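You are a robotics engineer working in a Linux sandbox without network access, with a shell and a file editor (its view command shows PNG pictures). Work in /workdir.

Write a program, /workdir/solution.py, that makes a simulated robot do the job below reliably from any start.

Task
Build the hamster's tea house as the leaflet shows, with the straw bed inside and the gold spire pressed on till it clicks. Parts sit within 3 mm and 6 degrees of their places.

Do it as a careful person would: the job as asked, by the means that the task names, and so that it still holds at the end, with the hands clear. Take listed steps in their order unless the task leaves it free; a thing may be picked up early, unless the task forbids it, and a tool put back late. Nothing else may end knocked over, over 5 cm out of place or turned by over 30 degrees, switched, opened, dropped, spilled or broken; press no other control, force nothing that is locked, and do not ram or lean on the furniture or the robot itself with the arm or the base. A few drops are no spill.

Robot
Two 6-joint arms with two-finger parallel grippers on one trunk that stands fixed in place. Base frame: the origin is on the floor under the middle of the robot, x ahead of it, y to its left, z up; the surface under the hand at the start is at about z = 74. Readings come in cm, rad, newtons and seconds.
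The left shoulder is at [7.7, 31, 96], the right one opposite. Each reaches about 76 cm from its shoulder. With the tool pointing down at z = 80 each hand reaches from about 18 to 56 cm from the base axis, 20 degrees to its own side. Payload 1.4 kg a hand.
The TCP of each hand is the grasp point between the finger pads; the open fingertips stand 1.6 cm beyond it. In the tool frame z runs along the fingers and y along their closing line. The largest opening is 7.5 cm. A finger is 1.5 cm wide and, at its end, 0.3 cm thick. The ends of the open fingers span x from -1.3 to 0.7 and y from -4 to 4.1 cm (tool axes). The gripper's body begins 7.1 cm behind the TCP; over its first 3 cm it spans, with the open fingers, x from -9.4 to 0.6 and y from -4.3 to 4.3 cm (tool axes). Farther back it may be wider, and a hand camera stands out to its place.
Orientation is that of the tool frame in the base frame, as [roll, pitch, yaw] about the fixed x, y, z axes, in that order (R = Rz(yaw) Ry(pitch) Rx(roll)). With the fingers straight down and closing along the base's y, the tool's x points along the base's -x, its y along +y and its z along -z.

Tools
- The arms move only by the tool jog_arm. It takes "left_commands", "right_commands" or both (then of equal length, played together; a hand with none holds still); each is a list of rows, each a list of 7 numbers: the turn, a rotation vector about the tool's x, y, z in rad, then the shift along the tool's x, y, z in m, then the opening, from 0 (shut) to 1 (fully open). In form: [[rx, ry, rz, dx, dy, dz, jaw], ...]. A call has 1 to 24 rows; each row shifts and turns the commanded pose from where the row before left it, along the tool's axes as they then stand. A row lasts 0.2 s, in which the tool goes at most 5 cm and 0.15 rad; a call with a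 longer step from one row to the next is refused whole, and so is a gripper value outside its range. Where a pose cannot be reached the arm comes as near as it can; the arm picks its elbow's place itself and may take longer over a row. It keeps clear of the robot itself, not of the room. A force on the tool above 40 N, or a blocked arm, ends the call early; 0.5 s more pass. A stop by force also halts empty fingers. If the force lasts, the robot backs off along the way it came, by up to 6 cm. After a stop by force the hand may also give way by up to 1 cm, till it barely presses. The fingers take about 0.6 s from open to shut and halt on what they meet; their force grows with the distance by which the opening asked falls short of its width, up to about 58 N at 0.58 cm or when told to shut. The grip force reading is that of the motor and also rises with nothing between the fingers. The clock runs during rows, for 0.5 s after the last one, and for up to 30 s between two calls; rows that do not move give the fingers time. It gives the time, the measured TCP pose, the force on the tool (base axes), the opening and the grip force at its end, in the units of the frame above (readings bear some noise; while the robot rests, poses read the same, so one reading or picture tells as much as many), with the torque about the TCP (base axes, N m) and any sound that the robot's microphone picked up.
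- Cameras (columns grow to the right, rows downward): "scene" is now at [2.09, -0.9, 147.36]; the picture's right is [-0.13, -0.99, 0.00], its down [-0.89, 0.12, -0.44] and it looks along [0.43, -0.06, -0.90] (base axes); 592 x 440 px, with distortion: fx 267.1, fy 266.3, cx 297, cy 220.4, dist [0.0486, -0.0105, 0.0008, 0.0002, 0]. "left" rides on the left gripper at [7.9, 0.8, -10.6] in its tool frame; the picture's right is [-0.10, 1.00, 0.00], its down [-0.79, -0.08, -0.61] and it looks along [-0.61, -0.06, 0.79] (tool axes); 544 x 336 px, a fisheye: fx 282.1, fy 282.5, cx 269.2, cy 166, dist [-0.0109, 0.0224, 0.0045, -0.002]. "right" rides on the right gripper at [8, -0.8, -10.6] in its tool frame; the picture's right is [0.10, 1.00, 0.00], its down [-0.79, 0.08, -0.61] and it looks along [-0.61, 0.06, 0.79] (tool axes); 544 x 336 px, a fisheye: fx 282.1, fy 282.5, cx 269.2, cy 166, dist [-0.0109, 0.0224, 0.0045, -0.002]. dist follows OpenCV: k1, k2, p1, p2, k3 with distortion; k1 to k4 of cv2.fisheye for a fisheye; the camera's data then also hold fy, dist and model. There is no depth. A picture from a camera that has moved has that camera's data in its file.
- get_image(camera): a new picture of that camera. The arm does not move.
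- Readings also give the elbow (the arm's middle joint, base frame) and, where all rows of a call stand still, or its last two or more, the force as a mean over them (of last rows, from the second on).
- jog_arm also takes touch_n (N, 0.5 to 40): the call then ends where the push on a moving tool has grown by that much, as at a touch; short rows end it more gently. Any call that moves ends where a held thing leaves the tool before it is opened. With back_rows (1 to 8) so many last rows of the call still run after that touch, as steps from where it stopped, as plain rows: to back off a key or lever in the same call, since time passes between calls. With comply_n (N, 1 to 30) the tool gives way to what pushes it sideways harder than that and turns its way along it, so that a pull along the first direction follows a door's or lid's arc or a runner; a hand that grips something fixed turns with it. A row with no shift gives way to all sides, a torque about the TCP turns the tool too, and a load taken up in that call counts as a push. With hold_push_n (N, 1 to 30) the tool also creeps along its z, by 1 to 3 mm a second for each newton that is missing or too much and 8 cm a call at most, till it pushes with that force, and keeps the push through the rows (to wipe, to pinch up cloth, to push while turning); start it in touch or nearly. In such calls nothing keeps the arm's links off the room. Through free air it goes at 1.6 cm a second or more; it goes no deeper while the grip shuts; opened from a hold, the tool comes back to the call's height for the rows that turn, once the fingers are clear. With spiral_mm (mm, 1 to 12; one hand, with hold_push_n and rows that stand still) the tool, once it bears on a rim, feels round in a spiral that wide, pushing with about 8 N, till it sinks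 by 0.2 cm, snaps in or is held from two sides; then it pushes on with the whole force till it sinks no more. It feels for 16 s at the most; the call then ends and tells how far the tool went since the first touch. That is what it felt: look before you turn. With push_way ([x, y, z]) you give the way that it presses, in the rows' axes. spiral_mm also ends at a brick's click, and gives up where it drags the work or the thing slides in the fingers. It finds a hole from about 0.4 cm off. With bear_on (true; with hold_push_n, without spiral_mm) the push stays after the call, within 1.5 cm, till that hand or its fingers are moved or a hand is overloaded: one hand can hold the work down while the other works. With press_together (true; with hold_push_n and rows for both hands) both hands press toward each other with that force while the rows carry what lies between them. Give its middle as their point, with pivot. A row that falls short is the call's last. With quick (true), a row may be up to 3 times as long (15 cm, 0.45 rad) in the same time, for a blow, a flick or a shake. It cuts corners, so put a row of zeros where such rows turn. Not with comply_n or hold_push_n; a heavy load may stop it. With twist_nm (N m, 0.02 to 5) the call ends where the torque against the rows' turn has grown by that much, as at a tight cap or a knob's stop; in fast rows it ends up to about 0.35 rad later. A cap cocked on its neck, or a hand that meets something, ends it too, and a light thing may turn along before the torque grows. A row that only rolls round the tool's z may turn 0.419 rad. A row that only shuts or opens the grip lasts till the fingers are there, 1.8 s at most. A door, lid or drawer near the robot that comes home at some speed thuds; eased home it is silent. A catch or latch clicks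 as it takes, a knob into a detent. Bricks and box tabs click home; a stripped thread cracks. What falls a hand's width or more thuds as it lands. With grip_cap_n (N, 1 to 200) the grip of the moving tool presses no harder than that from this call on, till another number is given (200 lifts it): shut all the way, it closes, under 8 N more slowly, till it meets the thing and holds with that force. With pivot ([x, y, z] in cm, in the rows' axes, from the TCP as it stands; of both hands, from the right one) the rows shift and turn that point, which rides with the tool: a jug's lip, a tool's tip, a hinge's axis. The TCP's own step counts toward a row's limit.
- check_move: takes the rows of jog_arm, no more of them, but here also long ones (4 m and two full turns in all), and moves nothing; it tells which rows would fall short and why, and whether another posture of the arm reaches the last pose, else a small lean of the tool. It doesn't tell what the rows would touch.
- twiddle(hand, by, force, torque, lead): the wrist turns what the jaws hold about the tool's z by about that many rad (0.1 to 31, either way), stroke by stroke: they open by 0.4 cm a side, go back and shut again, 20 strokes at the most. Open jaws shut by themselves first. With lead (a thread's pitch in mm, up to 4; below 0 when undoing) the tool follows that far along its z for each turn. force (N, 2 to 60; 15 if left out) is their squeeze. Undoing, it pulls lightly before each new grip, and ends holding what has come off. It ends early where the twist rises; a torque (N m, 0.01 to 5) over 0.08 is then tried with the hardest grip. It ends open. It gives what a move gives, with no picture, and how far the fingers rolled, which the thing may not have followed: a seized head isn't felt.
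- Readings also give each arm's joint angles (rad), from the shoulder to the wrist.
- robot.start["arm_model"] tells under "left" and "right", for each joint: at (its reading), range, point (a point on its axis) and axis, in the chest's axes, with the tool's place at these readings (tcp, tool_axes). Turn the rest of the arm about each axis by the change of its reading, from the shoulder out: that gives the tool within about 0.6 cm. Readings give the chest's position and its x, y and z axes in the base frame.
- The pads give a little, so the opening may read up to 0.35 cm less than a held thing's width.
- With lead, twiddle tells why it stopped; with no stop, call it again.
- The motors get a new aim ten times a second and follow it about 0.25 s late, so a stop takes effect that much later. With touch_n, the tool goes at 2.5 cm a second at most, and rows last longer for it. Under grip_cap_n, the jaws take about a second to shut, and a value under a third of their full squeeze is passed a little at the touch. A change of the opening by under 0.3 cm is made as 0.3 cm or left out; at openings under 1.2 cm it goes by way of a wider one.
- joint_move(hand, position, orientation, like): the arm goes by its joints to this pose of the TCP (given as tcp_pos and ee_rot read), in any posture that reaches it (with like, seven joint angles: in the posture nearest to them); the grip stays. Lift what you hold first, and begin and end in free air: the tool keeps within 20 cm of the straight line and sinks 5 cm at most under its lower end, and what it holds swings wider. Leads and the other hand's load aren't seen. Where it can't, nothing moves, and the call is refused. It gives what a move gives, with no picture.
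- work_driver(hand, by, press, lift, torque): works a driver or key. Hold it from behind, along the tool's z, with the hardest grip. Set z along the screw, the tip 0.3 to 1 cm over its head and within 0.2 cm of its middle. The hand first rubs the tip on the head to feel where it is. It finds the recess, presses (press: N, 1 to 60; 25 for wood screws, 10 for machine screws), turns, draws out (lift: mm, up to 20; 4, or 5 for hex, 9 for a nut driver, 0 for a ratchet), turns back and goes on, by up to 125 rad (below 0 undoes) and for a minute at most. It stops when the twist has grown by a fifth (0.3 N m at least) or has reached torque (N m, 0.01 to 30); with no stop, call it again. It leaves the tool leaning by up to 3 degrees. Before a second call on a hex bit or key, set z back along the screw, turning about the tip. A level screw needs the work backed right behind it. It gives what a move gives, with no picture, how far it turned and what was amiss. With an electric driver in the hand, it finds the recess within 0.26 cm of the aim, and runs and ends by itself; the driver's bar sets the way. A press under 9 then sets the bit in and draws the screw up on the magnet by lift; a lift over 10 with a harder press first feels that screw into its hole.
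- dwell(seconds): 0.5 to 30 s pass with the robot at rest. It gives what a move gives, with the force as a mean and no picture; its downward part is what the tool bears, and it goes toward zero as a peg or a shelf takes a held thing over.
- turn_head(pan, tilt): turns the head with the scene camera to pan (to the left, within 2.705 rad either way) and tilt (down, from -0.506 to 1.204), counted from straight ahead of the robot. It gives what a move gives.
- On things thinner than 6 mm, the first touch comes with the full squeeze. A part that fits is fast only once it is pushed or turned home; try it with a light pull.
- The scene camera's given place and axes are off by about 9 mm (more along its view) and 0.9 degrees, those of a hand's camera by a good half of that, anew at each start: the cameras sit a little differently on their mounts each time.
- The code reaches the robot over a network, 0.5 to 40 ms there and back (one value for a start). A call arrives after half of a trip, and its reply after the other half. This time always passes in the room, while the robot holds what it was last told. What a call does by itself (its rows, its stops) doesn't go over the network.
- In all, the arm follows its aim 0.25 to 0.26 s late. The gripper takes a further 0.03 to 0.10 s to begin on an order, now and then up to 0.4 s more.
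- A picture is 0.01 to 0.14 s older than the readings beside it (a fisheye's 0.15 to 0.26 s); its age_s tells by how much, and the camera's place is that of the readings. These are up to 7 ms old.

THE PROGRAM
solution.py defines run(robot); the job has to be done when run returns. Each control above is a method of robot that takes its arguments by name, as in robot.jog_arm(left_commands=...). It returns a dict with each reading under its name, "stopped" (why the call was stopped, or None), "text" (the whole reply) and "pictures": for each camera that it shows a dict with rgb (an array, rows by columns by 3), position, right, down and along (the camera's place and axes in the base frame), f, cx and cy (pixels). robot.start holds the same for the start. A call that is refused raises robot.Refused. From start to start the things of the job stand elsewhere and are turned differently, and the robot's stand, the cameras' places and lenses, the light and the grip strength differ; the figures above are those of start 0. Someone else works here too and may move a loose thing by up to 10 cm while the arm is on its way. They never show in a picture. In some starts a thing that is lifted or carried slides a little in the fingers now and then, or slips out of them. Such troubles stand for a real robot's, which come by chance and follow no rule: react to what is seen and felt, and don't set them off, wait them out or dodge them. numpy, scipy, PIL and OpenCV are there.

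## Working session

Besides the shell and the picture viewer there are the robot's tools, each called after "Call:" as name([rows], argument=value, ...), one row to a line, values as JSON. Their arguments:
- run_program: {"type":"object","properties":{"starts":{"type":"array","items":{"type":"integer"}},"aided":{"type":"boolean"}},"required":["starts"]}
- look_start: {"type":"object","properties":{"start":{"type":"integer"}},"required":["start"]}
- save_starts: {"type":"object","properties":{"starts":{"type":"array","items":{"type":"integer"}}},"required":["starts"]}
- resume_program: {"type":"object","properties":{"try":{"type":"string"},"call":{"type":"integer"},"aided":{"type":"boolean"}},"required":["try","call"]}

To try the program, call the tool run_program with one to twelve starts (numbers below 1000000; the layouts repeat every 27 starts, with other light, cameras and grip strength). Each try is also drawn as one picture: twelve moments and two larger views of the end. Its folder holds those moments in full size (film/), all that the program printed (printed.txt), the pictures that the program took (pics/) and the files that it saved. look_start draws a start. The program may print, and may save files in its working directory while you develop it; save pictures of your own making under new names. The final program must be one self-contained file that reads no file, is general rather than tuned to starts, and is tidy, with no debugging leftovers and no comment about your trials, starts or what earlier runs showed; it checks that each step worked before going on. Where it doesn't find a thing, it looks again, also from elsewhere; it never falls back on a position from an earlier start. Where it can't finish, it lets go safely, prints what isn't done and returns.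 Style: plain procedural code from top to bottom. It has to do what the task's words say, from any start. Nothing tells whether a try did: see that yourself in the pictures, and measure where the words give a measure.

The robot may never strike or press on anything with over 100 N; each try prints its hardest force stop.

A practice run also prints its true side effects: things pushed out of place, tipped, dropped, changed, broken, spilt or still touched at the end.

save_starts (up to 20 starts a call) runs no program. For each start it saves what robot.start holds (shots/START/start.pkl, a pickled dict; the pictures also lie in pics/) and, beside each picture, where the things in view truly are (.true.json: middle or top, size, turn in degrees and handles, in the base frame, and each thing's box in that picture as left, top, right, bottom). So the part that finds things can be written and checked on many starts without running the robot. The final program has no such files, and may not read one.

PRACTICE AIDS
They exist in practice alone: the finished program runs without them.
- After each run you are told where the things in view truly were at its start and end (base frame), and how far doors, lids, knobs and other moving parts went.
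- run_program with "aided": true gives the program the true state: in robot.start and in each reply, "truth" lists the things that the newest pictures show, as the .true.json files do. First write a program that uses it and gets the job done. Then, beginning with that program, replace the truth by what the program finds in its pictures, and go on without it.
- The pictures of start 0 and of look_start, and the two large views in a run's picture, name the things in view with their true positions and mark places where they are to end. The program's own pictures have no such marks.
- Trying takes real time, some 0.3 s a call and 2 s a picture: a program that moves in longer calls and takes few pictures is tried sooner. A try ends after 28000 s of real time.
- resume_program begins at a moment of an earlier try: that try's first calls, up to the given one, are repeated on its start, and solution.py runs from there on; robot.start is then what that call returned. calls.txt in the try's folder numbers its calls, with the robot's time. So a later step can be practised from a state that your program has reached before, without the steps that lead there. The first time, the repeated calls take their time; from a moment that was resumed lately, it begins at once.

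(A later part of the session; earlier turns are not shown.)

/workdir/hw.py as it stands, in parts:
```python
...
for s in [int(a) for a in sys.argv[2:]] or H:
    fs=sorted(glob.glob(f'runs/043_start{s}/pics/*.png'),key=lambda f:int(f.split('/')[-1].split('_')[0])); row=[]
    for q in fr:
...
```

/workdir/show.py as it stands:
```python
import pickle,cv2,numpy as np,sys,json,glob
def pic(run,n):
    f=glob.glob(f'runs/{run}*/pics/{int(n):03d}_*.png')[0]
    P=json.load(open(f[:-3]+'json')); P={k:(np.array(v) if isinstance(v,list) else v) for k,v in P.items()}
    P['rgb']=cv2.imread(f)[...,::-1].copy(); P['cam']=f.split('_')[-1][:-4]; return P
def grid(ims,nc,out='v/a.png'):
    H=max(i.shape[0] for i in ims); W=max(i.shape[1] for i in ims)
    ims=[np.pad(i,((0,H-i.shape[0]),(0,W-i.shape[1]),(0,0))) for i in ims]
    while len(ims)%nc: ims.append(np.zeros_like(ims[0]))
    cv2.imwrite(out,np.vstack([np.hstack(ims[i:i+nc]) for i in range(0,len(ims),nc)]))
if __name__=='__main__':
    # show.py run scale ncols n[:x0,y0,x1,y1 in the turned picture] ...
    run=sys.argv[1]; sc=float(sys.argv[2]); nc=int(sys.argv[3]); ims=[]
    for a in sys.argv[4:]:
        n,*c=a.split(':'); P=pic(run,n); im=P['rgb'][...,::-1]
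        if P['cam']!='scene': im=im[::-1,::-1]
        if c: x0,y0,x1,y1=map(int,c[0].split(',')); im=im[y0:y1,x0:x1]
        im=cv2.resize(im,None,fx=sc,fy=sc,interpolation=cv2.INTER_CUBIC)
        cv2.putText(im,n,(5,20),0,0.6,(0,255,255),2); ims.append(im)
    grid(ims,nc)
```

View /workdir/v/a.png

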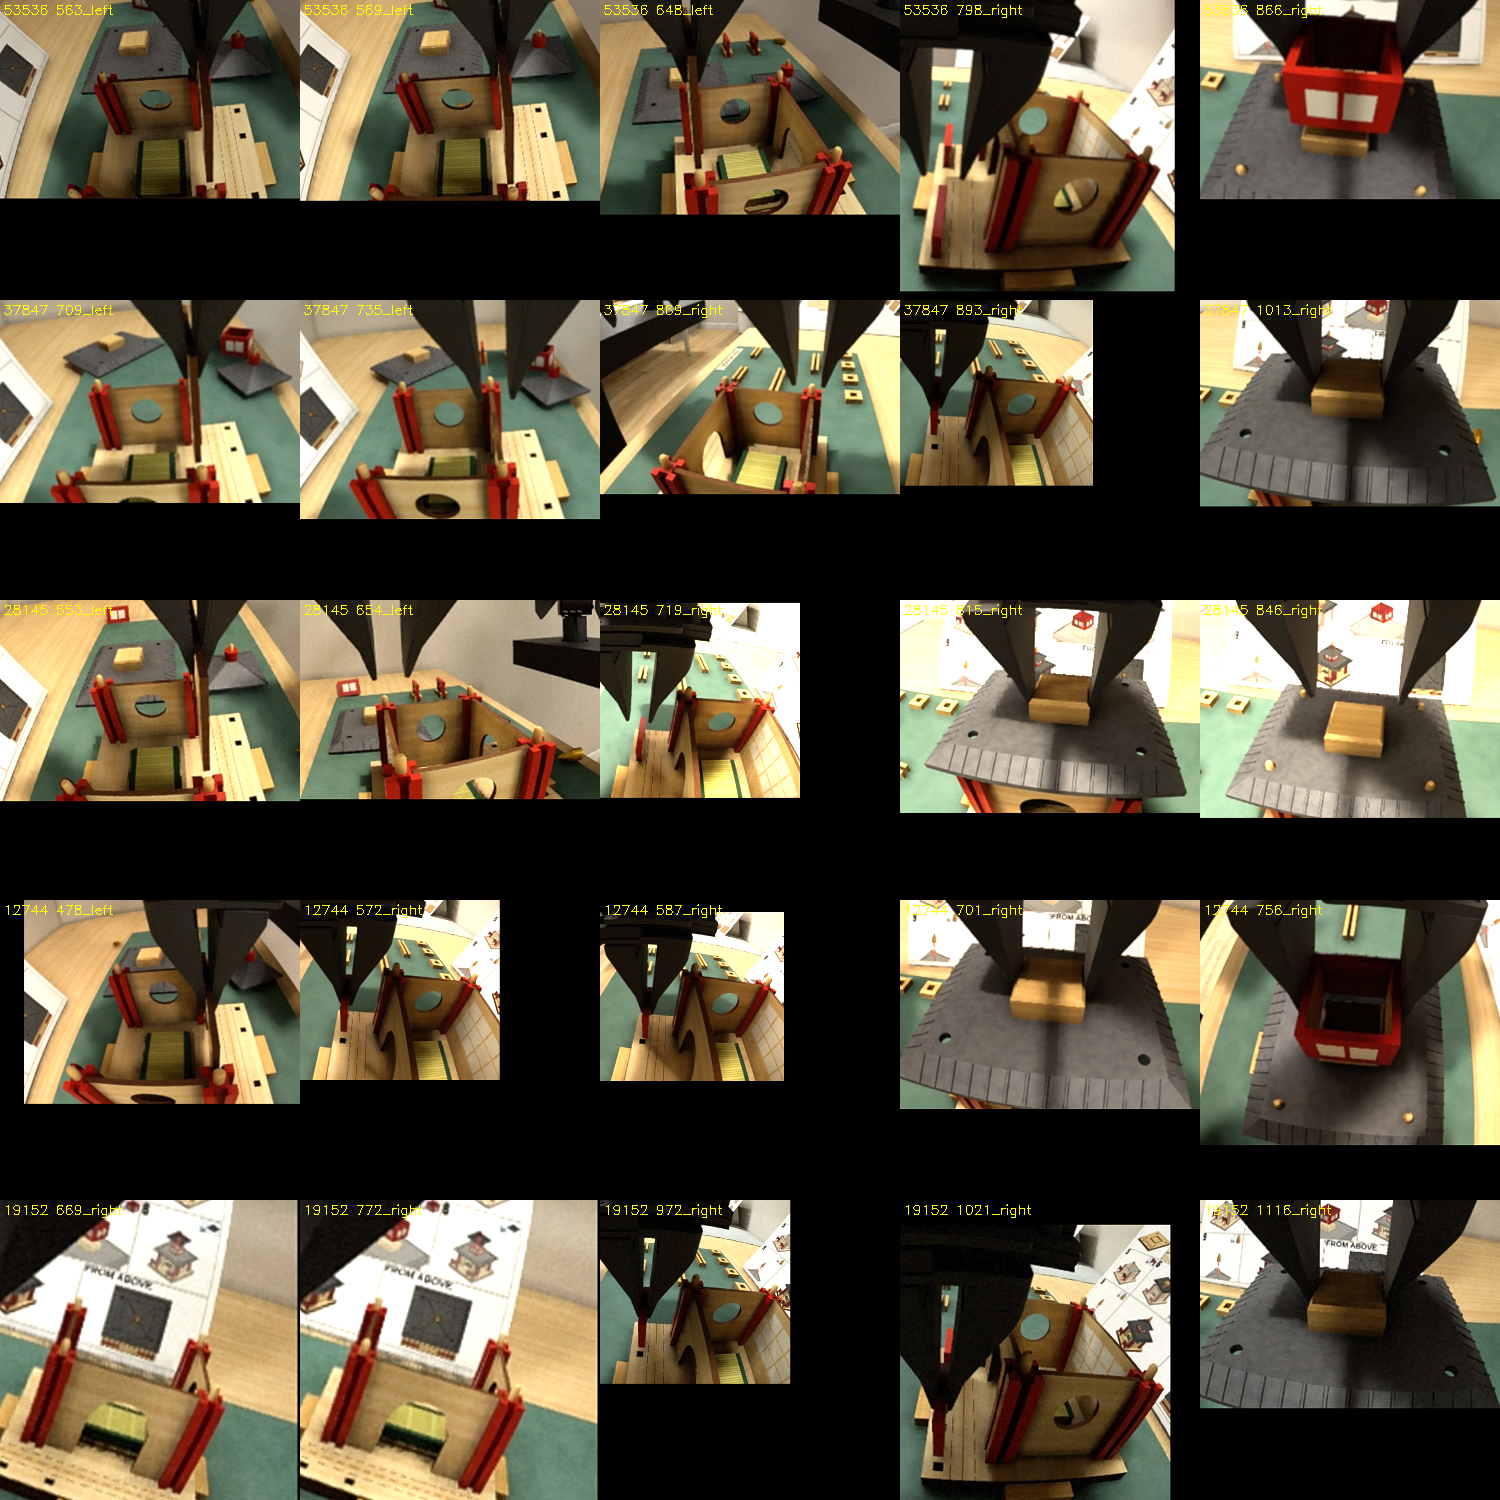

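```bash
cd /workdir && python3 hw.py 0.50,0.57,0.64,0.70 69327 8409 23277 43117
```

```text
(no output)
```

View /workdir/v/a.png

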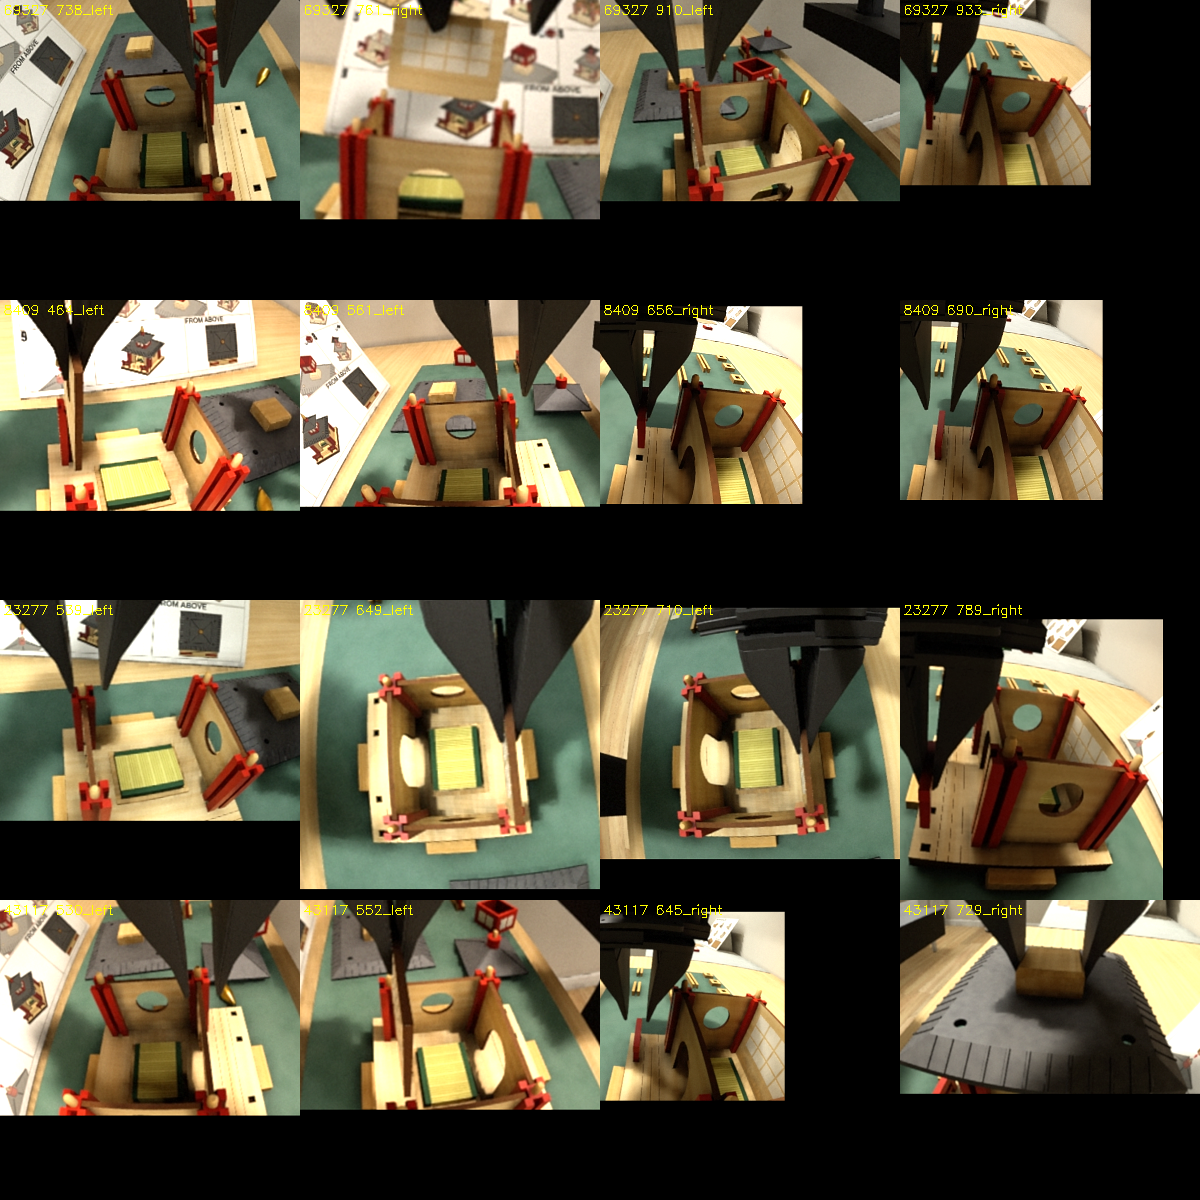

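Call:
run_program(starts=[22708,54087,67432,2108,38301,36869,80265,30248,14307,16705,39236,48626], aided=false)

```text
start 22708: the program ran to its end; ended at 1315 s after 1009 calls; force stops 0; side effects: none; picture: runs/044_start22708/film.png
truly, at the start (base frame, cm): straw bed block middle [28.7, 34.6, 76.3], turned 100.0 degrees; grooved corner post middle [54.1, 19.0, 80.3], turned -90.0 degrees; grooved corner post middle [54.1, 24.8, 80.3], turned -90.0 degrees; grooved corner post middle [54.1, 30.6, 80.3], turned -90.0 degrees; grooved corner post middle [54.1, 36.4, 80.3], turned -90.0 degrees; paper-paned wall middle [47.5, 31.0, 79.2], turned -90.0 degrees; round-window wall middle [34.1, 23.5, 79.2], turned -90.0 degrees; round-window wall middle [34.1, 34.5, 79.2], turned -90.0 degrees; doorway wall middle [41.5, 22.5, 79.2], turned -90.0 degrees; wide lower roof middle [48.5, -19.0, 77.1], turned -90.0 degrees; red upper storey middle [47.3, -39.2, 77.1], turned 33.0 degrees; pointed top roof middle [32.3, -15.8, 78.2], turned -175.0 degrees; veranda railing middle [39.8, -31.5, 77.5], turned -90.0 degrees; veranda railing middle [34.3, -31.5, 77.5], turned -90.0 degrees; gold roof spire middle [29.8, -29.6, 76.4], turned 2.0 degrees; tea house floor middle [42.3, 1.0, 76.4], turned -90.0 degrees
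truly, at the end (base frame, cm): straw bed block middle [43.8, 1.1, 77.5], turned 90.0 degrees; grooved corner post middle [48.1, -4.3, 80.5], turned -90.0 degrees; grooved corner post middle [39.7, -4.3, 80.5], turned -90.0 degrees; grooved corner post middle [48.1, 6.5, 80.5], turned -90.0 degrees; grooved corner post middle [39.6, 6.5, 80.5], turned -90.0 degrees; paper-paned wall middle [48.1, 1.0, 80.4], turned 90.0 degrees; round-window wall middle [43.9, -4.4, 80.4], turned 0.0 degrees; round-window wall middle [43.8, 6.5, 80.4], turned 180.0 degrees; doorway wall middle [39.7, 1.0, 80.4], turned -90.0 degrees; wide lower roof middle [43.9, 1.0, 84.8], turned -90.0 degrees; red upper storey middle [43.9, 1.0, 86.4], turned 90.0 degrees; pointed top roof middle [44.0, 1.0, 89.9], turned -180.0 degrees; veranda railing middle [35.7, 6.0, 77.7], turned 90.0 degrees; veranda railing middle [35.7, -3.9, 77.7], turned 90.0 degrees; gold roof spire middle [44.0, 1.0, 93.2], turned -165.0 degrees
The tea house is built.

start 54087: the program ran to its end; ended at 1655 s after 1257 calls; force stops 0; side effects: none; picture: runs/044_start54087/film.png
truly, at the start (base frame, cm): straw bed block middle [21.8, 23.3, 76.1], turned 127.0 degrees; grooved corner post middle [49.1, 9.0, 80.3], turned -90.0 degrees; grooved corner post middle [49.1, 14.8, 80.3], turned -90.0 degrees; grooved corner post middle [49.1, 20.6, 80.3], turned -90.0 degrees; grooved corner post middle [49.1, 26.4, 80.3], turned -90.0 degrees; paper-paned wall middle [42.5, 21.0, 79.2], turned -90.0 degrees; round-window wall middle [29.1, 13.5, 79.2], turned -90.0 degrees; round-window wall middle [29.1, 24.5, 79.2], turned -90.0 degrees; doorway wall middle [36.5, 12.5, 79.2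], turned -90.0 degrees; wide lower roof middle [43.5, -29.0, 77.1], turned -90.0 degrees; red upper storey middle [43.1, -45.0, 77.5], turned -49.0 degrees; pointed top roof middle [26.5, -22.9, 78.2], turned 10.0 degrees; veranda railing middle [34.8, -41.5, 77.5], turned -90.0 degrees; veranda railing middle [29.3, -41.5, 77.5], turned -90.0 degrees; gold roof spire middle [53.8, -33.6, 74.6], turned -144.0 degrees; tea house floor middle [37.3, -9.0, 76.4], turned -90.0 degrees
truly, at the end (base frame, cm): straw bed block middle [38.8, -9.0, 77.5], turned 90.0 degrees; grooved corner post middle [43.0, -14.4, 80.5], turned -180.0 degrees; grooved corner post middle [34.6, -14.4, 80.5], turned 179.0 degrees; grooved corner post middle [43.0, -3.5, 80.5], turned 180.0 degrees; grooved corner post middle [34.6, -3.6, 80.5], turned -179.0 degrees; round-window wall middle [38.9, -14.4, 80.4], turned -180.0 degrees; round-window wall middle [38.8, -3.5, 80.4], turned -180.0 degrees; doorway wall middle [34.6, -9.0, 80.4], turned -90.0 degrees; wide lower roof middle [38.8, -9.0, 84.8], turned -90.0 degrees; red upper storey middle [38.8, -9.0, 86.4], turned 0.0 degrees; pointed top roof middle [38.9, -9.0, 89.9], turned 0.0 degrees; veranda railing middle [30.6, -3.9, 77.7], turned 90.0 degrees; veranda railing middle [30.6, -13.9, 77.7], turned 90.0 degrees; gold roof spire middle [38.9, -9.0, 93.2], turned 9.0 degrees; tea house floor middle [37.3, -9.0, 76.4], turned -90.0 degrees; tea house kit board middle [37.3, -9.0, 75.4], turned -90.0 degrees
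The tea house is built.

start 67432: the program ran to its end; ended at 1437 s after 1077 calls; force stops 0; side effects: none; picture: runs/044_start67432/film.png
truly, at the start (base frame, cm): straw bed block middle [37.5, 18.5, 76.3], turned -23.0 degrees; grooved corner post middle [59.1, 24.0, 80.3], turned -90.0 degrees; grooved corner post middle [59.1, 29.8, 80.3], turned -90.0 degrees; grooved corner post middle [59.1, 35.6, 80.3], turned -90.0 degrees; grooved corner post middle [59.1, 41.4, 80.3], turned -90.0 degrees; paper-paned wall middle [52.5, 36.0, 79.2], turned -90.0 degrees; round-window wall middle [39.1, 28.5, 79.2], turned -90.0 degrees; round-window wall middle [39.1, 39.5, 79.2], turned -90.0 degrees; doorway wall middle [46.5, 27.5, 79.2], turned -90.0 degrees; wide lower roof middle [53.5, -14.0, 77.1], turned -90.0 degrees; red upper storey middle [44.7, -35.2, 76.8], turned 55.0 degrees; pointed top roof middle [39.1, -12.1, 78.2], turned 21.0 degrees; veranda railing middle [44.8, -26.5, 77.5], turned -90.0 degrees; veranda railing middle [39.3, -26.5, 77.5], turned -90.0 degrees; gold roof spire middle [62.5, 4.5, 76.4], turned 69.0 degrees; tea house floor middle [47.3, 6.0, 76.4], turned -90.0 degrees
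truly, at the end (base frame, cm): straw bed block middle [48.7, 6.1, 77.5], turned -90.0 degrees; grooved corner post middle [53.0, 0.7, 80.5], turned -90.0 degrees; grooved corner post middle [44.6, 0.7, 80.5], turned -90.0 degrees; grooved corner post middle [53.0, 11.5, 80.5], turned -91.0 degrees; grooved corner post middle [44.6, 11.5, 80.5], turned -90.0 degrees; paper-paned wall middle [53.0, 6.0, 80.4], turned -90.0 degrees; round-window wall middle [48.8, 0.7, 80.4], turned 0.0 degrees; doorway wall middle [44.6, 6.0, 80.4], turned -90.0 degrees; wide lower roof middle [48.8, 6.1, 84.8], turned -90.0 degrees; red upper storey middle [48.8, 6.1, 86.4], turned 90.0 degrees; pointed top roof middle [48.8, 6.1, 89.9], turned 0.0 degrees; veranda railing middle [40.6, 11.0, 77.7], turned -90.0 degrees; veranda railing middle [40.6, 1.1, 77.7], turned -90.0 degrees; gold roof spire middle [48.8, 6.1, 93.2], turned -20.0 degrees
The tea house is built.

start 2108: the program ran to its end; ended at 1482 s after 1163 calls; force stops 0; side effects: none; picture: runs/044_start2108/film.png
truly, at the start (base frame, cm): straw bed block middle [36.7, 12.5, 76.0], turned -103.0 degrees; grooved corner post middle [64.1, 24.0, 80.3], turned -90.0 degrees; grooved corner post middle [64.1, 29.8, 80.3], turned -90.0 degrees; grooved corner post middle [64.1, 35.6, 80.3], turned -90.0 degrees; grooved corner post middle [64.1, 41.4, 80.3], turned -90.0 degrees; paper-paned wall middle [57.5, 36.0, 79.2], turned -90.0 degrees; round-window wall middle [44.1, 28.5, 79.2], turned -90.0 degrees; round-window wall middle [44.1, 39.5, 79.2], turned -90.0 degrees; doorway wall middle [51.5, 27.5, 79.2], turned -90.0 degrees; wide lower roof middle [58.5, -14.0, 77.1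], turned -90.0 degrees; red upper storey middle [57.5, -34.7, 76.9], turned -117.0 degrees; pointed top roof middle [40.7, -16.7, 78.2], turned 86.0 degrees; veranda railing middle [49.8, -26.5, 77.5], turned -90.0 degrees; veranda railing middle [44.3, -26.5, 77.5], turned -90.0 degrees; gold roof spire middle [40.7, -1.1, 76.4], turned -2.0 degrees
truly, at the end (base frame, cm): straw bed block middle [53.9, 6.0, 77.5], turned 90.0 degrees; grooved corner post middle [58.0, 0.6, 80.5], turned -90.0 degrees; grooved corner post middle [49.6, 0.6, 80.5], turned -90.0 degrees; grooved corner post middle [58.0, 11.4, 80.5], turned -91.0 degrees; grooved corner post middle [49.6, 11.4, 80.5], turned -90.0 degrees; paper-paned wall middle [57.9, 6.0, 80.4], turned -90.0 degrees; round-window wall middle [53.7, 0.6, 80.4], turned 0.0 degrees; round-window wall middle [53.7, 11.4, 80.4], turned 180.0 degrees; doorway wall middle [49.6, 6.0, 80.4], turned -90.0 degrees; wide lower roof middle [53.8, 6.0, 84.8], turned -90.0 degrees; red upper storey middle [53.7, 6.0, 86.4], turned -90.0 degrees; pointed top roof middle [53.7, 6.1, 89.9], turned 90.0 degrees; veranda railing middle [45.6, 11.0, 77.7], turned -90.0 degrees; veranda railing middle [45.6, 1.0, 77.7], turned -90.0 degrees; gold roof spire middle [53.7, 6.1, 93.2], turned 162.0 degrees
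The tea house is built.

start 38301: the program ran to its end; ended at 1884 s after 1415 calls; force stops 1, the hardest at 40 N; side effects: none; picture: runs/044_start38301/film.png
truly, at the start (base frame, cm): straw bed block middle [33.1, 8.3, 76.3], turned -166.0 degrees; grooved corner post middle [59.1, 14.0, 80.3], turned -90.0 degrees; grooved corner post middle [59.1, 19.8, 80.3], turned -90.0 degrees; grooved corner post middle [59.1, 25.6, 80.3], turned -90.0 degrees; grooved corner post middle [59.1, 31.4, 80.3], turned -90.0 degrees; paper-paned wall middle [52.5, 26.0, 79.2], turned -90.0 degrees; round-window wall middle [39.1, 18.5, 79.2], turned -90.0 degrees; round-window wall middle [39.1, 29.5, 79.2], turned -90.0 degrees; doorway wall middle [46.5, 17.5, 79.2], turned -90.0 degrees; wide lower roof middle [53.5, -24.0, 77.1], turned -90.0 degrees; red upper storey middle [56.3, -45.2, 76.9], turned 68.0 degrees; pointed top roof middle [35.4, -20.5, 78.2], turned -114.0 degrees; veranda railing middle [44.8, -36.5, 77.5], turned -90.0 degrees; veranda railing middle [39.3, -36.5, 77.5], turned -90.0 degrees; gold roof spire middle [35.8, -29.1, 76.4], turned -54.0 degrees; tea house floor middle [47.3, -4.0, 76.4], turned -90.0 degrees
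truly, at the end (base frame, cm): straw bed block middle [48.9, -4.0, 77.5], turned -90.0 degrees; grooved corner post middle [53.1, -9.3, 80.5], turned -90.0 degrees; grooved corner post middle [44.6, -9.4, 80.5], turned 180.0 degrees; grooved corner post middle [53.1, 1.5, 80.5], turned -90.0 degrees; grooved corner post middle [44.7, 1.5, 80.5], turned -90.0 degrees; round-window wall middle [48.9, -9.4, 80.4], turned -180.0 degrees; round-window wall middle [48.9, 1.4, 80.4], turned 180.0 degrees; doorway wall middle [44.7, -4.0, 80.4], turned -90.0 degrees; wide lower roof middle [48.9, -4.0, 84.8], turned -90.0 degrees; red upper storey middle [48.9, -4.0, 86.4], turned 90.0 degrees; pointed top roof middle [48.8, -4.1, 89.9], turned 180.0 degrees; veranda railing middle [40.6, 1.0, 77.7], turned 90.0 degrees; veranda railing middle [40.6, -8.9, 77.7], turned 90.0 degrees; gold roof spire middle [48.8, -4.1, 93.2], turned -123.0 degrees
The tea house is built.

start 36869: the program ran to its end; ended at 1246 s after 947 calls; force stops 0; side effects: none; picture: runs/044_start36869/film.png
truly, at the start (base frame, cm): straw bed block middle [33.2, 35.0, 76.3], turned 97.0 degrees; grooved corner post middle [59.1, 29.0, 80.3], turned -90.0 degrees; grooved corner post middle [59.1, 34.8, 80.3], turned -90.0 degrees; grooved corner post middle [59.1, 40.6, 80.3], turned -90.0 degrees; grooved corner post middle [59.1, 46.4, 80.3], turned -90.0 degrees; paper-paned wall middle [52.5, 41.0, 79.2], turned -90.0 degrees; round-window wall middle [39.1, 33.5, 79.2], turned -90.0 degrees; round-window wall middle [39.1, 44.5, 79.2], turned -90.0 degrees; doorway wall middle [46.5, 32.5, 79.2], turned -90.0 degrees; wide lower roof middle [53.5,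 -9.0, 77.1], turned -90.0 degrees; red upper storey middle [61.4, -28.4, 77.0], turned 179.0 degrees; pointed top roof middle [40.0, -5.7, 78.2], turned -90.0 degrees; veranda railing middle [44.8, -21.5, 77.5], turned -90.0 degrees; veranda railing middle [39.3, -21.5, 77.5], turned -90.0 degrees; gold roof spire middle [39.6, -14.9, 76.4], turned -45.0 degrees
truly, at the end (base frame, cm): straw bed block middle [48.7, 11.1, 77.5], turned -90.0 degrees; grooved corner post middle [53.0, 5.6, 80.5], turned -90.0 degrees; grooved corner post middle [44.6, 5.6, 80.5], turned -90.0 degrees; grooved corner post middle [53.0, 16.5, 80.5], turned -90.0 degrees; grooved corner post middle [44.6, 16.4, 80.5], turned -90.0 degrees; paper-paned wall middle [53.0, 11.1, 80.4], turned 90.0 degrees; round-window wall middle [48.9, 5.7, 80.4], turned -180.0 degrees; round-window wall middle [48.8, 16.5, 80.4], turned -180.0 degrees; doorway wall middle [44.6, 11.0, 80.4], turned 90.0 degrees; wide lower roof middle [48.8, 11.0, 84.8], turned -90.0 degrees; red upper storey middle [48.8, 11.0, 86.4], turned -179.0 degrees; pointed top roof middle [48.8, 11.0, 89.9], turned -89.0 degrees; veranda railing middle [40.6, 16.0, 77.7], turned -90.0 degrees; veranda railing middle [40.6, 6.1, 77.7], turned -90.0 degrees; gold roof spire middle [48.8, 11.0, 93.2], turned -162.0 degrees
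The tea house is built.

start 80265: the program ran to its end; ended at 1350 s after 1007 calls; force stops 0; side effects: none; picture: runs/044_start80265/film.png
truly, at the start (base frame, cm): straw bed block middle [38.5, 11.0, 76.3], turned 153.0 degrees; grooved corner post middle [64.1, 24.0, 80.3], turned -90.0 degrees; grooved corner post middle [64.1, 29.8, 80.3], turned -90.0 degrees; grooved corner post middle [64.1, 35.6, 80.3], turned -90.0 degrees; grooved corner post middle [64.1, 41.4, 80.3], turned -90.0 degrees; paper-paned wall middle [57.5, 36.0, 79.2], turned -90.0 degrees; round-window wall middle [44.1, 28.5, 79.2], turned -90.0 degrees; round-window wall middle [44.1, 39.5, 79.2], turned -90.0 degrees; doorway wall middle [51.5, 27.5, 79.2], turned -90.0 degrees; wide lower roof middle [58.5, -14.0, 77.1], turned -90.0 degrees; red upper storey middle [38.5, -19.6, 77.5], turned -27.0 degrees; pointed top roof middle [37.9, -2.0, 78.2], turned -88.0 degrees; veranda railing middle [49.8, -26.5, 77.5], turned -90.0 degrees; veranda railing middle [44.3, -26.5, 77.5], turned -90.0 degrees; gold roof spire middle [46.4, -32.4, 76.4], turned 146.0 degrees; tea house floor middle [52.3, 6.0, 76.4], turned -90.0 degrees
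truly, at the end (base frame, cm): straw bed block middle [53.7, 6.1, 77.5], turned 90.0 degrees; grooved corner post middle [58.0, 0.6, 80.5], turned -90.0 degrees; grooved corner post middle [49.6, 0.6, 80.5], turned -90.0 degrees; grooved corner post middle [58.0, 11.4, 80.5], turned -90.0 degrees; grooved corner post middle [49.6, 11.4, 80.5], turned -90.0 degrees; paper-paned wall middle [58.0, 6.0, 80.4], turned -90.0 degrees; round-window wall middle [53.8, 0.6, 80.4], turned 0.0 degrees; round-window wall middle [53.8, 11.4, 80.4], turned 180.0 degrees; doorway wall middle [49.6, 6.0, 80.4], turned -90.0 degrees; wide lower roof middle [53.7, 6.0, 84.8], turned -90.0 degrees; red upper storey middle [53.8, 6.0, 86.4], turned 0.0 degrees; pointed top roof middle [53.8, 5.9, 89.9], turned -90.0 degrees; veranda railing middle [45.6, 11.0, 77.7], turned -90.0 degrees; veranda railing middle [45.6, 1.0, 77.7], turned -90.0 degrees; gold roof spire middle [53.8, 5.9, 93.2], turned -12.0 degrees
The tea house is built.

start 30248: the program ran to its end; ended at 1378 s after 1030 calls; force stops 0; side effects: none; picture: runs/044_start30248/film.png
truly, at the start (base frame, cm): straw bed block middle [46.8, 8.8, 76.3], turned 95.0 degrees; grooved corner post middle [54.1, 14.0, 80.3], turned -90.0 degrees; grooved corner post middle [54.1, 19.8, 80.3], turned -90.0 degrees; grooved corner post middle [54.1, 25.6, 80.3], turned -90.0 degrees; grooved corner post middle [54.1, 31.4, 80.3], turned -90.0 degrees; paper-paned wall middle [47.5, 26.0, 79.2], turned -90.0 degrees; round-window wall middle [34.1, 18.5, 79.2], turned -90.0 degrees; round-window wall middle [34.1, 29.5, 79.2], turned -90.0 degrees; doorway wall middle [41.5, 17.5, 79.2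], turned -90.0 degrees; wide lower roof middle [48.5, -24.0, 77.1], turned -90.0 degrees; red upper storey middle [44.6, -46.7, 76.5], turned 104.0 degrees; pointed top roof middle [30.0, -21.5, 78.2], turned -170.0 degrees; veranda railing middle [39.8, -36.5, 77.5], turned -90.0 degrees; veranda railing middle [34.3, -36.5, 77.5], turned -90.0 degrees; gold roof spire middle [61.2, -40.0, 74.6], turned -153.0 degrees; tea house floor middle [42.3, -4.0, 76.4], turned -90.0 degrees
truly, at the end (base frame, cm): straw bed block middle [43.8, -3.9, 77.5], turned 90.0 degrees; grooved corner post middle [48.0, -9.3, 80.5], turned -90.0 degrees; grooved corner post middle [39.6, -9.4, 80.5], turned 180.0 degrees; grooved corner post middle [48.0, 1.4, 80.5], turned -90.0 degrees; grooved corner post middle [39.5, 1.4, 80.5], turned -90.0 degrees; round-window wall middle [43.8, -9.4, 80.4], turned 180.0 degrees; round-window wall middle [43.8, 1.5, 80.4], turned -180.0 degrees; doorway wall middle [39.6, -4.0, 80.4], turned -89.0 degrees; wide lower roof middle [43.7, -4.0, 84.8], turned -90.0 degrees; red upper storey middle [43.7, -4.0, 86.4], turned -90.0 degrees; pointed top roof middle [43.6, -4.1, 89.9], turned -90.0 degrees; veranda railing middle [35.6, 1.0, 77.7], turned 90.0 degrees; veranda railing middle [35.6, -9.0, 77.7], turned 90.0 degrees; gold roof spire middle [43.6, -4.1, 93.2], turned 82.0 degrees
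The tea house is built.

start 14307: the program ran to its end; ended at 1370 s after 1027 calls; force stops 0; side effects: none; picture: runs/044_start14307/film.png
truly, at the start (base frame, cm): straw bed block middle [22.7, -11.9, 76.3], turned 124.0 degrees; grooved corner post middle [49.1, 9.0, 80.3], turned -90.0 degrees; grooved corner post middle [49.1, 14.8, 80.3], turned -90.0 degrees; grooved corner post middle [49.1, 20.6, 80.3], turned -90.0 degrees; grooved corner post middle [49.1, 26.4, 80.3], turned -90.0 degrees; paper-paned wall middle [42.5, 21.0, 79.2], turned -90.0 degrees; round-window wall middle [29.1, 13.5, 79.2], turned -90.0 degrees; round-window wall middle [29.1, 24.5, 79.2], turned -90.0 degrees; doorway wall middle [36.5, 12.5, 79.2], turned -90.0 degrees; wide lower roof middle [43.5, -29.0, 77.1], turned -90.0 degrees; red upper storey middle [34.6, -50.4, 76.7], turned -172.0 degrees; pointed top roof middle [23.0, -25.3, 78.2], turned -164.0 degrees; veranda railing middle [34.8, -41.5, 77.5], turned -90.0 degrees; veranda railing middle [29.3, -41.5, 77.5], turned -90.0 degrees; gold roof spire middle [34.5, -37.1, 76.4], turned -2.0 degrees; tea house floor middle [37.3, -9.0, 76.4], turned -90.0 degrees
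truly, at the end (base frame, cm): straw bed block middle [38.8, -8.9, 77.5], turned -91.0 degrees; grooved corner post middle [43.0, -14.4, 80.5], turned -90.0 degrees; grooved corner post middle [34.6, -14.4, 80.5], turned -180.0 degrees; grooved corner post middle [43.0, -3.6, 80.5], turned -90.0 degrees; grooved corner post middle [34.6, -3.6, 80.5], turned -180.0 degrees; round-window wall middle [38.8, -14.4, 80.4], turned -180.0 degrees; round-window wall middle [38.8, -3.6, 80.4], turned 180.0 degrees; doorway wall middle [34.6, -9.0, 80.4], turned -90.0 degrees; wide lower roof middle [38.9, -9.0, 84.8], turned -90.0 degrees; red upper storey middle [38.9, -9.0, 86.4], turned -90.0 degrees; pointed top roof middle [38.9, -9.1, 89.9], turned 180.0 degrees; veranda railing middle [30.6, -4.0, 77.7], turned 90.0 degrees; veranda railing middle [30.7, -14.0, 77.7], turned 90.0 degrees; gold roof spire middle [38.9, -9.1, 93.2], turned -50.0 degrees; tea house floor middle [37.3, -9.0, 76.4], turned -90.0 degrees; tea house kit board middle [37.3, -9.0, 75.4], turned -90.0 degrees
The tea house is built.

start 16705: the program ran to its end; ended at 1986 s after 1353 calls; force stops 0; side effects: none; picture: runs/044_start16705/film.png
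truly, at the start (base frame, cm): straw bed block middle [60.5, -10.0, 76.3], turned -90.0 degrees; grooved corner post middle [59.1, 14.0, 80.3], turned -90.0 degrees; grooved corner post middle [59.1, 19.8, 80.3], turned -90.0 degrees; grooved corner post middle [59.1, 25.6, 80.3], turned -90.0 degrees; grooved corner post middle [59.1, 31.4, 80.3], turned -90.0 degrees; paper-paned wall middle [52.5, 26.0, 79.2], turned -90.0 degrees; round-window wall middle [39.1, 18.5, 79.2], turned -90.0 degrees; round-window wall middle [39.1, 29.5, 79.2], turned -90.0 degrees; doorway wall middle [46.5, 17.5, 79.2], turned -90.0 degrees; wide lower roof middle [53.5, -24.0, 77.1], turned -90.0 degrees; red upper storey middle [58.8, -37.5, 77.5], turned -94.0 degrees; pointed top roof middle [37.1, -17.6, 78.2], turned 171.0 degrees; veranda railing middle [44.8, -36.5, 77.5], turned -90.0 degrees; veranda railing middle [39.3, -36.5, 77.5], turned -90.0 degrees; gold roof spire middle [31.5, -9.7, 74.6], turned -6.0 degrees; tea house floor middle [47.3, -4.0, 76.4], turned -90.0 degrees
truly, at the end (base frame, cm): straw bed block middle [48.8, -4.0, 77.5], turned -90.0 degrees; grooved corner post middle [53.0, -9.4, 80.5], turned 179.0 degrees; grooved corner post middle [44.6, -9.4, 80.5], turned 180.0 degrees; grooved corner post middle [53.0, 1.4, 80.5], turned -90.0 degrees; grooved corner post middle [44.6, 1.4, 80.5], turned -90.0 degrees; round-window wall middle [48.7, -9.4, 80.4], turned 180.0 degrees; round-window wall middle [48.7, 1.4, 80.4], turned 0.0 degrees; doorway wall middle [44.6, -4.0, 80.4], turned -90.0 degrees; wide lower roof middle [48.8, -4.0, 84.8], turned -90.0 degrees; red upper storey middle [48.7, -4.0, 86.4], turned -90.0 degrees;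 pointed top roof middle [48.7, -4.1, 89.9], turned -180.0 degrees; veranda railing middle [40.6, 1.0, 77.7], turned 90.0 degrees; veranda railing middle [40.6, -8.9, 77.7], turned 90.0 degrees; gold roof spire middle [48.7, -4.1, 93.2], turned -152.0 degrees
The tea house is built.

start 39236: the program ran to its end; ended at 1318 s after 1034 calls; force stops 0; side effects: none; picture: runs/044_start39236/film.png
truly, at the start (base frame, cm): straw bed block middle [27.4, 20.8, 76.3], turned -70.0 degrees; grooved corner post middle [54.1, 24.0, 80.3], turned -90.0 degrees; grooved corner post middle [54.1, 29.8, 80.3], turned -90.0 degrees; grooved corner post middle [54.1, 35.6, 80.3], turned -90.0 degrees; grooved corner post middle [54.1, 41.4, 80.3], turned -90.0 degrees; paper-paned wall middle [47.5, 36.0, 79.2], turned -90.0 degrees; round-window wall middle [34.1, 28.5, 79.2], turned -90.0 degrees; round-window wall middle [34.1, 39.5, 79.2], turned -90.0 degrees; doorway wall middle [41.5, 27.5, 79.2], turned -90.0 degrees; wide lower roof middle [48.5, -14.0, 77.1], turned -90.0 degrees; red upper storey middle [46.2, -31.8, 77.5], turned 0.0 degrees; pointed top roof middle [27.9, -11.7, 78.2], turned -103.0 degrees; veranda railing middle [39.8, -26.5, 77.5], turned -90.0 degrees; veranda railing middle [34.3, -26.5, 77.5], turned -90.0 degrees; gold roof spire middle [32.7, -36.0, 74.7], turned -80.0 degrees; tea house floor middle [42.3, 6.0, 76.4], turned -90.0 degrees
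truly, at the end (base frame, cm): straw bed block middle [43.8, 6.1, 77.5], turned -90.0 degrees; grooved corner post middle [48.0, 0.7, 80.5], turned -90.0 degrees; grooved corner post middle [39.6, 0.6, 80.5], turned -90.0 degrees; grooved corner post middle [39.6, 11.5, 80.5], turned -90.0 degrees; paper-paned wall middle [48.0, 6.1, 80.4], turned 90.0 degrees; round-window wall middle [43.8, 0.7, 80.4], turned 0.0 degrees; doorway wall middle [39.6, 6.1, 80.4], turned -90.0 degrees; wide lower roof middle [43.9, 6.1, 84.8], turned -90.0 degrees; red upper storey middle [43.9, 6.1, 86.4], turned 0.0 degrees; pointed top roof middle [43.9, 6.2, 89.9], turned -90.0 degrees; veranda railing middle [35.6, 11.0, 77.7], turned -90.0 degrees; veranda railing middle [35.6, 1.1, 77.7], turned -90.0 degrees; gold roof spire middle [43.9, 6.2, 93.2], turned 38.0 degrees
The tea house is built.

start 48626: the program ran to its end; ended at 1385 s after 1071 calls; force stops 0; side effects: none; picture: runs/044_start48626/film.png
truly, at the start (base frame, cm): straw bed block middle [52.6, 43.1, 76.3], turned 162.0 degrees; grooved corner post middle [64.1, 24.0, 80.3], turned -90.0 degrees; grooved corner post middle [64.1, 29.8, 80.3], turned -90.0 degrees; grooved corner post middle [64.1, 35.6, 80.3], turned -90.0 degrees; grooved corner post middle [64.1, 41.4, 80.3], turned -90.0 degrees; paper-paned wall middle [57.5, 36.0, 79.2], turned -90.0 degrees; round-window wall middle [44.1, 28.5, 79.2], turned -90.0 degrees; round-window wall middle [44.1, 39.5, 79.2], turned -90.0 degrees; doorway wall middle [51.5, 27.5, 79.2], turned -90.0 degrees; wide lower roof middle [58.5, -14.0, 77.1], turned -90.0 degrees; red upper storey middle [56.7, -26.6, 77.5],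 turned -11.0 degrees; pointed top roof middle [38.9, -1.6, 78.2], turned 0.0 degrees; veranda railing middle [49.8, -26.5, 77.5], turned -90.0 degrees; veranda railing middle [44.3, -26.5, 77.5], turned -90.0 degrees; gold roof spire middle [41.0, -28.4, 76.4], turned -52.0 degrees; tea house floor middle [52.3, 6.0, 76.4], turned -90.0 degrees
truly, at the end (base frame, cm): straw bed block middle [53.9, 6.0, 77.5], turned 90.0 degrees; grooved corner post middle [58.0, 0.6, 80.5], turned -90.0 degrees; grooved corner post middle [49.6, 0.6, 80.5], turned -90.0 degrees; grooved corner post middle [58.0, 11.4, 80.5], turned -90.0 degrees; grooved corner post middle [49.5, 11.4, 80.5], turned -90.0 degrees; paper-paned wall middle [58.0, 6.1, 80.4], turned -90.0 degrees; round-window wall middle [53.7, 0.6, 80.4], turned 0.0 degrees; round-window wall middle [53.7, 11.4, 80.4], turned 180.0 degrees; doorway wall middle [49.6, 6.0, 80.4], turned -90.0 degrees; wide lower roof middle [53.7, 6.1, 84.8], turned -90.0 degrees; red upper storey middle [53.7, 6.0, 86.4], turned -89.0 degrees; pointed top roof middle [53.8, 6.0, 89.9], turned 1.0 degrees; veranda railing middle [45.6, 11.0, 77.7], turned -90.0 degrees; veranda railing middle [45.6, 1.1, 77.7], turned -90.0 degrees; gold roof spire middle [53.8, 6.0, 93.2], turned -166.0 degrees
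The tea house is built.
```

```bash
cd /workdir && sed -i "s/^H=.*/H={54087:(38.8,-9),67432:(48.8,6),38301:(48.8,-4),30248:(43.8,-4),14307:(38.8,-9),16705:(48.8,-4),39236:(43.8,6)}/; s/runs\/043_/runs\/044_/" hw.py && python3 hw.py 0.46,0.53,0.60,0.67,0.74 && for d in runs/043_* runs/044_*; do echo "$d $(awk '{print $4}' $d/calls.txt | sort | uniq -c | tr '\n' ' ' | tr -s ' ') $(awk 'NF>4' $d/calls.txt | head -3)"; done; cat ps.py | head -60
```

```text
runs/043_start12744  1 dwell 178 get_image 651 jog_arm 54 joint_move 1 turn_head  
runs/043_start13658  1 dwell 203 get_image 732 jog_arm 61 joint_move 1 turn_head  
runs/043_start19152  1 dwell 269 get_image 1004 jog_arm 73 joint_move 1 turn_head  
runs/043_start23277  1 dwell 218 get_image 782 jog_arm 62 joint_move 1 turn_head  
runs/043_start28145  1 dwell 200 get_image 788 jog_arm 62 joint_move 1 turn_head  
runs/043_start35521  1 dwell 201 get_image 701 jog_arm 56 joint_move 1 turn_head  
runs/043_start36926  1 dwell 208 get_image 741 jog_arm 62 joint_move 1 turn_head  
runs/043_start37847  1 dwell 232 get_image 888 jog_arm 63 joint_move 1 turn_head  
runs/043_start43117  1 dwell 203 get_image 700 jog_arm 62 joint_move 1 turn_head  
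runs/043_start53536  1 dwell 209 get_image 721 jog_arm 62 joint_move 1 turn_head  
runs/043_start69327  1 dwell 259 get_image 981 jog_arm 68 joint_move 1 turn_head  
runs/043_start8409  1 dwell 188 get_image 703 jog_arm 58 joint_move 1 turn_head  
runs/044_start14307  1 dwell 215 get_image 750 jog_arm 60 joint_move 1 turn_head  
runs/044_start16705  1 dwell 243 get_image 1019 jog_arm 89 joint_move 1 turn_head  
runs/044_start2108  1 dwell 235 get_image 863 jog_arm 63 joint_move 1 turn_head  
runs/044_start22708  1 dwell 197 get_image 755 jog_arm 55 joint_move 1 turn_head  
runs/044_start30248  1 dwell 201 get_image 768 jog_arm 59 joint_move 1 turn_head  
runs/044_start36869  1 dwell 190 get_image 699 jog_arm 56 joint_move 1 turn_head  
runs/044_start38301  1 dwell 253 get_image 1072 jog_arm 88 joint_move 1 turn_head  
runs/044_start39236  1 dwell 208 get_image 766 jog_arm 58 joint_move 1 turn_head  
runs/044_start48626  1 dwell 213 get_image 799 jog_arm 57 joint_move 1 turn_head  
runs/044_start54087  1 dwell 235 get_image 948 jog_arm 72 joint_move 1 turn_head  
runs/044_start67432  1 dwell 212 get_image 800 jog_arm 63 joint_move 1 turn_head  
runs/044_start80265  1 dwell 206 get_image 737 jog_arm 62 joint_move 1 turn_head  
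# pseudo replay of a try without a log, on the state of a logged try at the same start
exec(open('off.py').read())
import show as SH
class Pseudo:
    class Refused(Exception): pass
    def __init__(s,run,ref):
        s.run=run; s.queue=[]; rec=load_rec(ref); st=rec[0][2]
        s.mount={n:chain(undo(read_pose(st,n)),camera_pose(st['pictures'][n])) for n in ('left','right')}
        s.reply=dict(S['reply'])
    def at(s,*ns,**gaps):
        s.queue=[SH.pic(s.run,n) for n in ns]; DEV['n']=ns[0]
        for P in s.queue:
            if P['cam']=='scene': continue
            R,t=chain(camera_pose(P),undo(s.mount[P['cam']]))
            s.reply[P['cam']+'_tcp_pos']=t; s.reply[P['cam']+'_ee_rot']=Rotation.from_matrix(R).as_euler('xyz')
        for k,g in gaps.items(): s.reply[k+'_finger_gap']=g
        s.reply.update(stopped=None,text=''); take_readings(s.reply)
    def get_image(s,camera):
        P=[p for p in s.queue if p['cam']==camera][0]; return dict(s.reply,pictures={camera:P})
    def jog_arm(s,**k): return s.reply
    joint_move=jog_arm
def log(*a):
    if not str(a[0]).startswith('    '): print('[%d]'%DEV['n'],*[np.round(x,2) if isinstance(x,(float,np.floating)) else x for x in a])
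```

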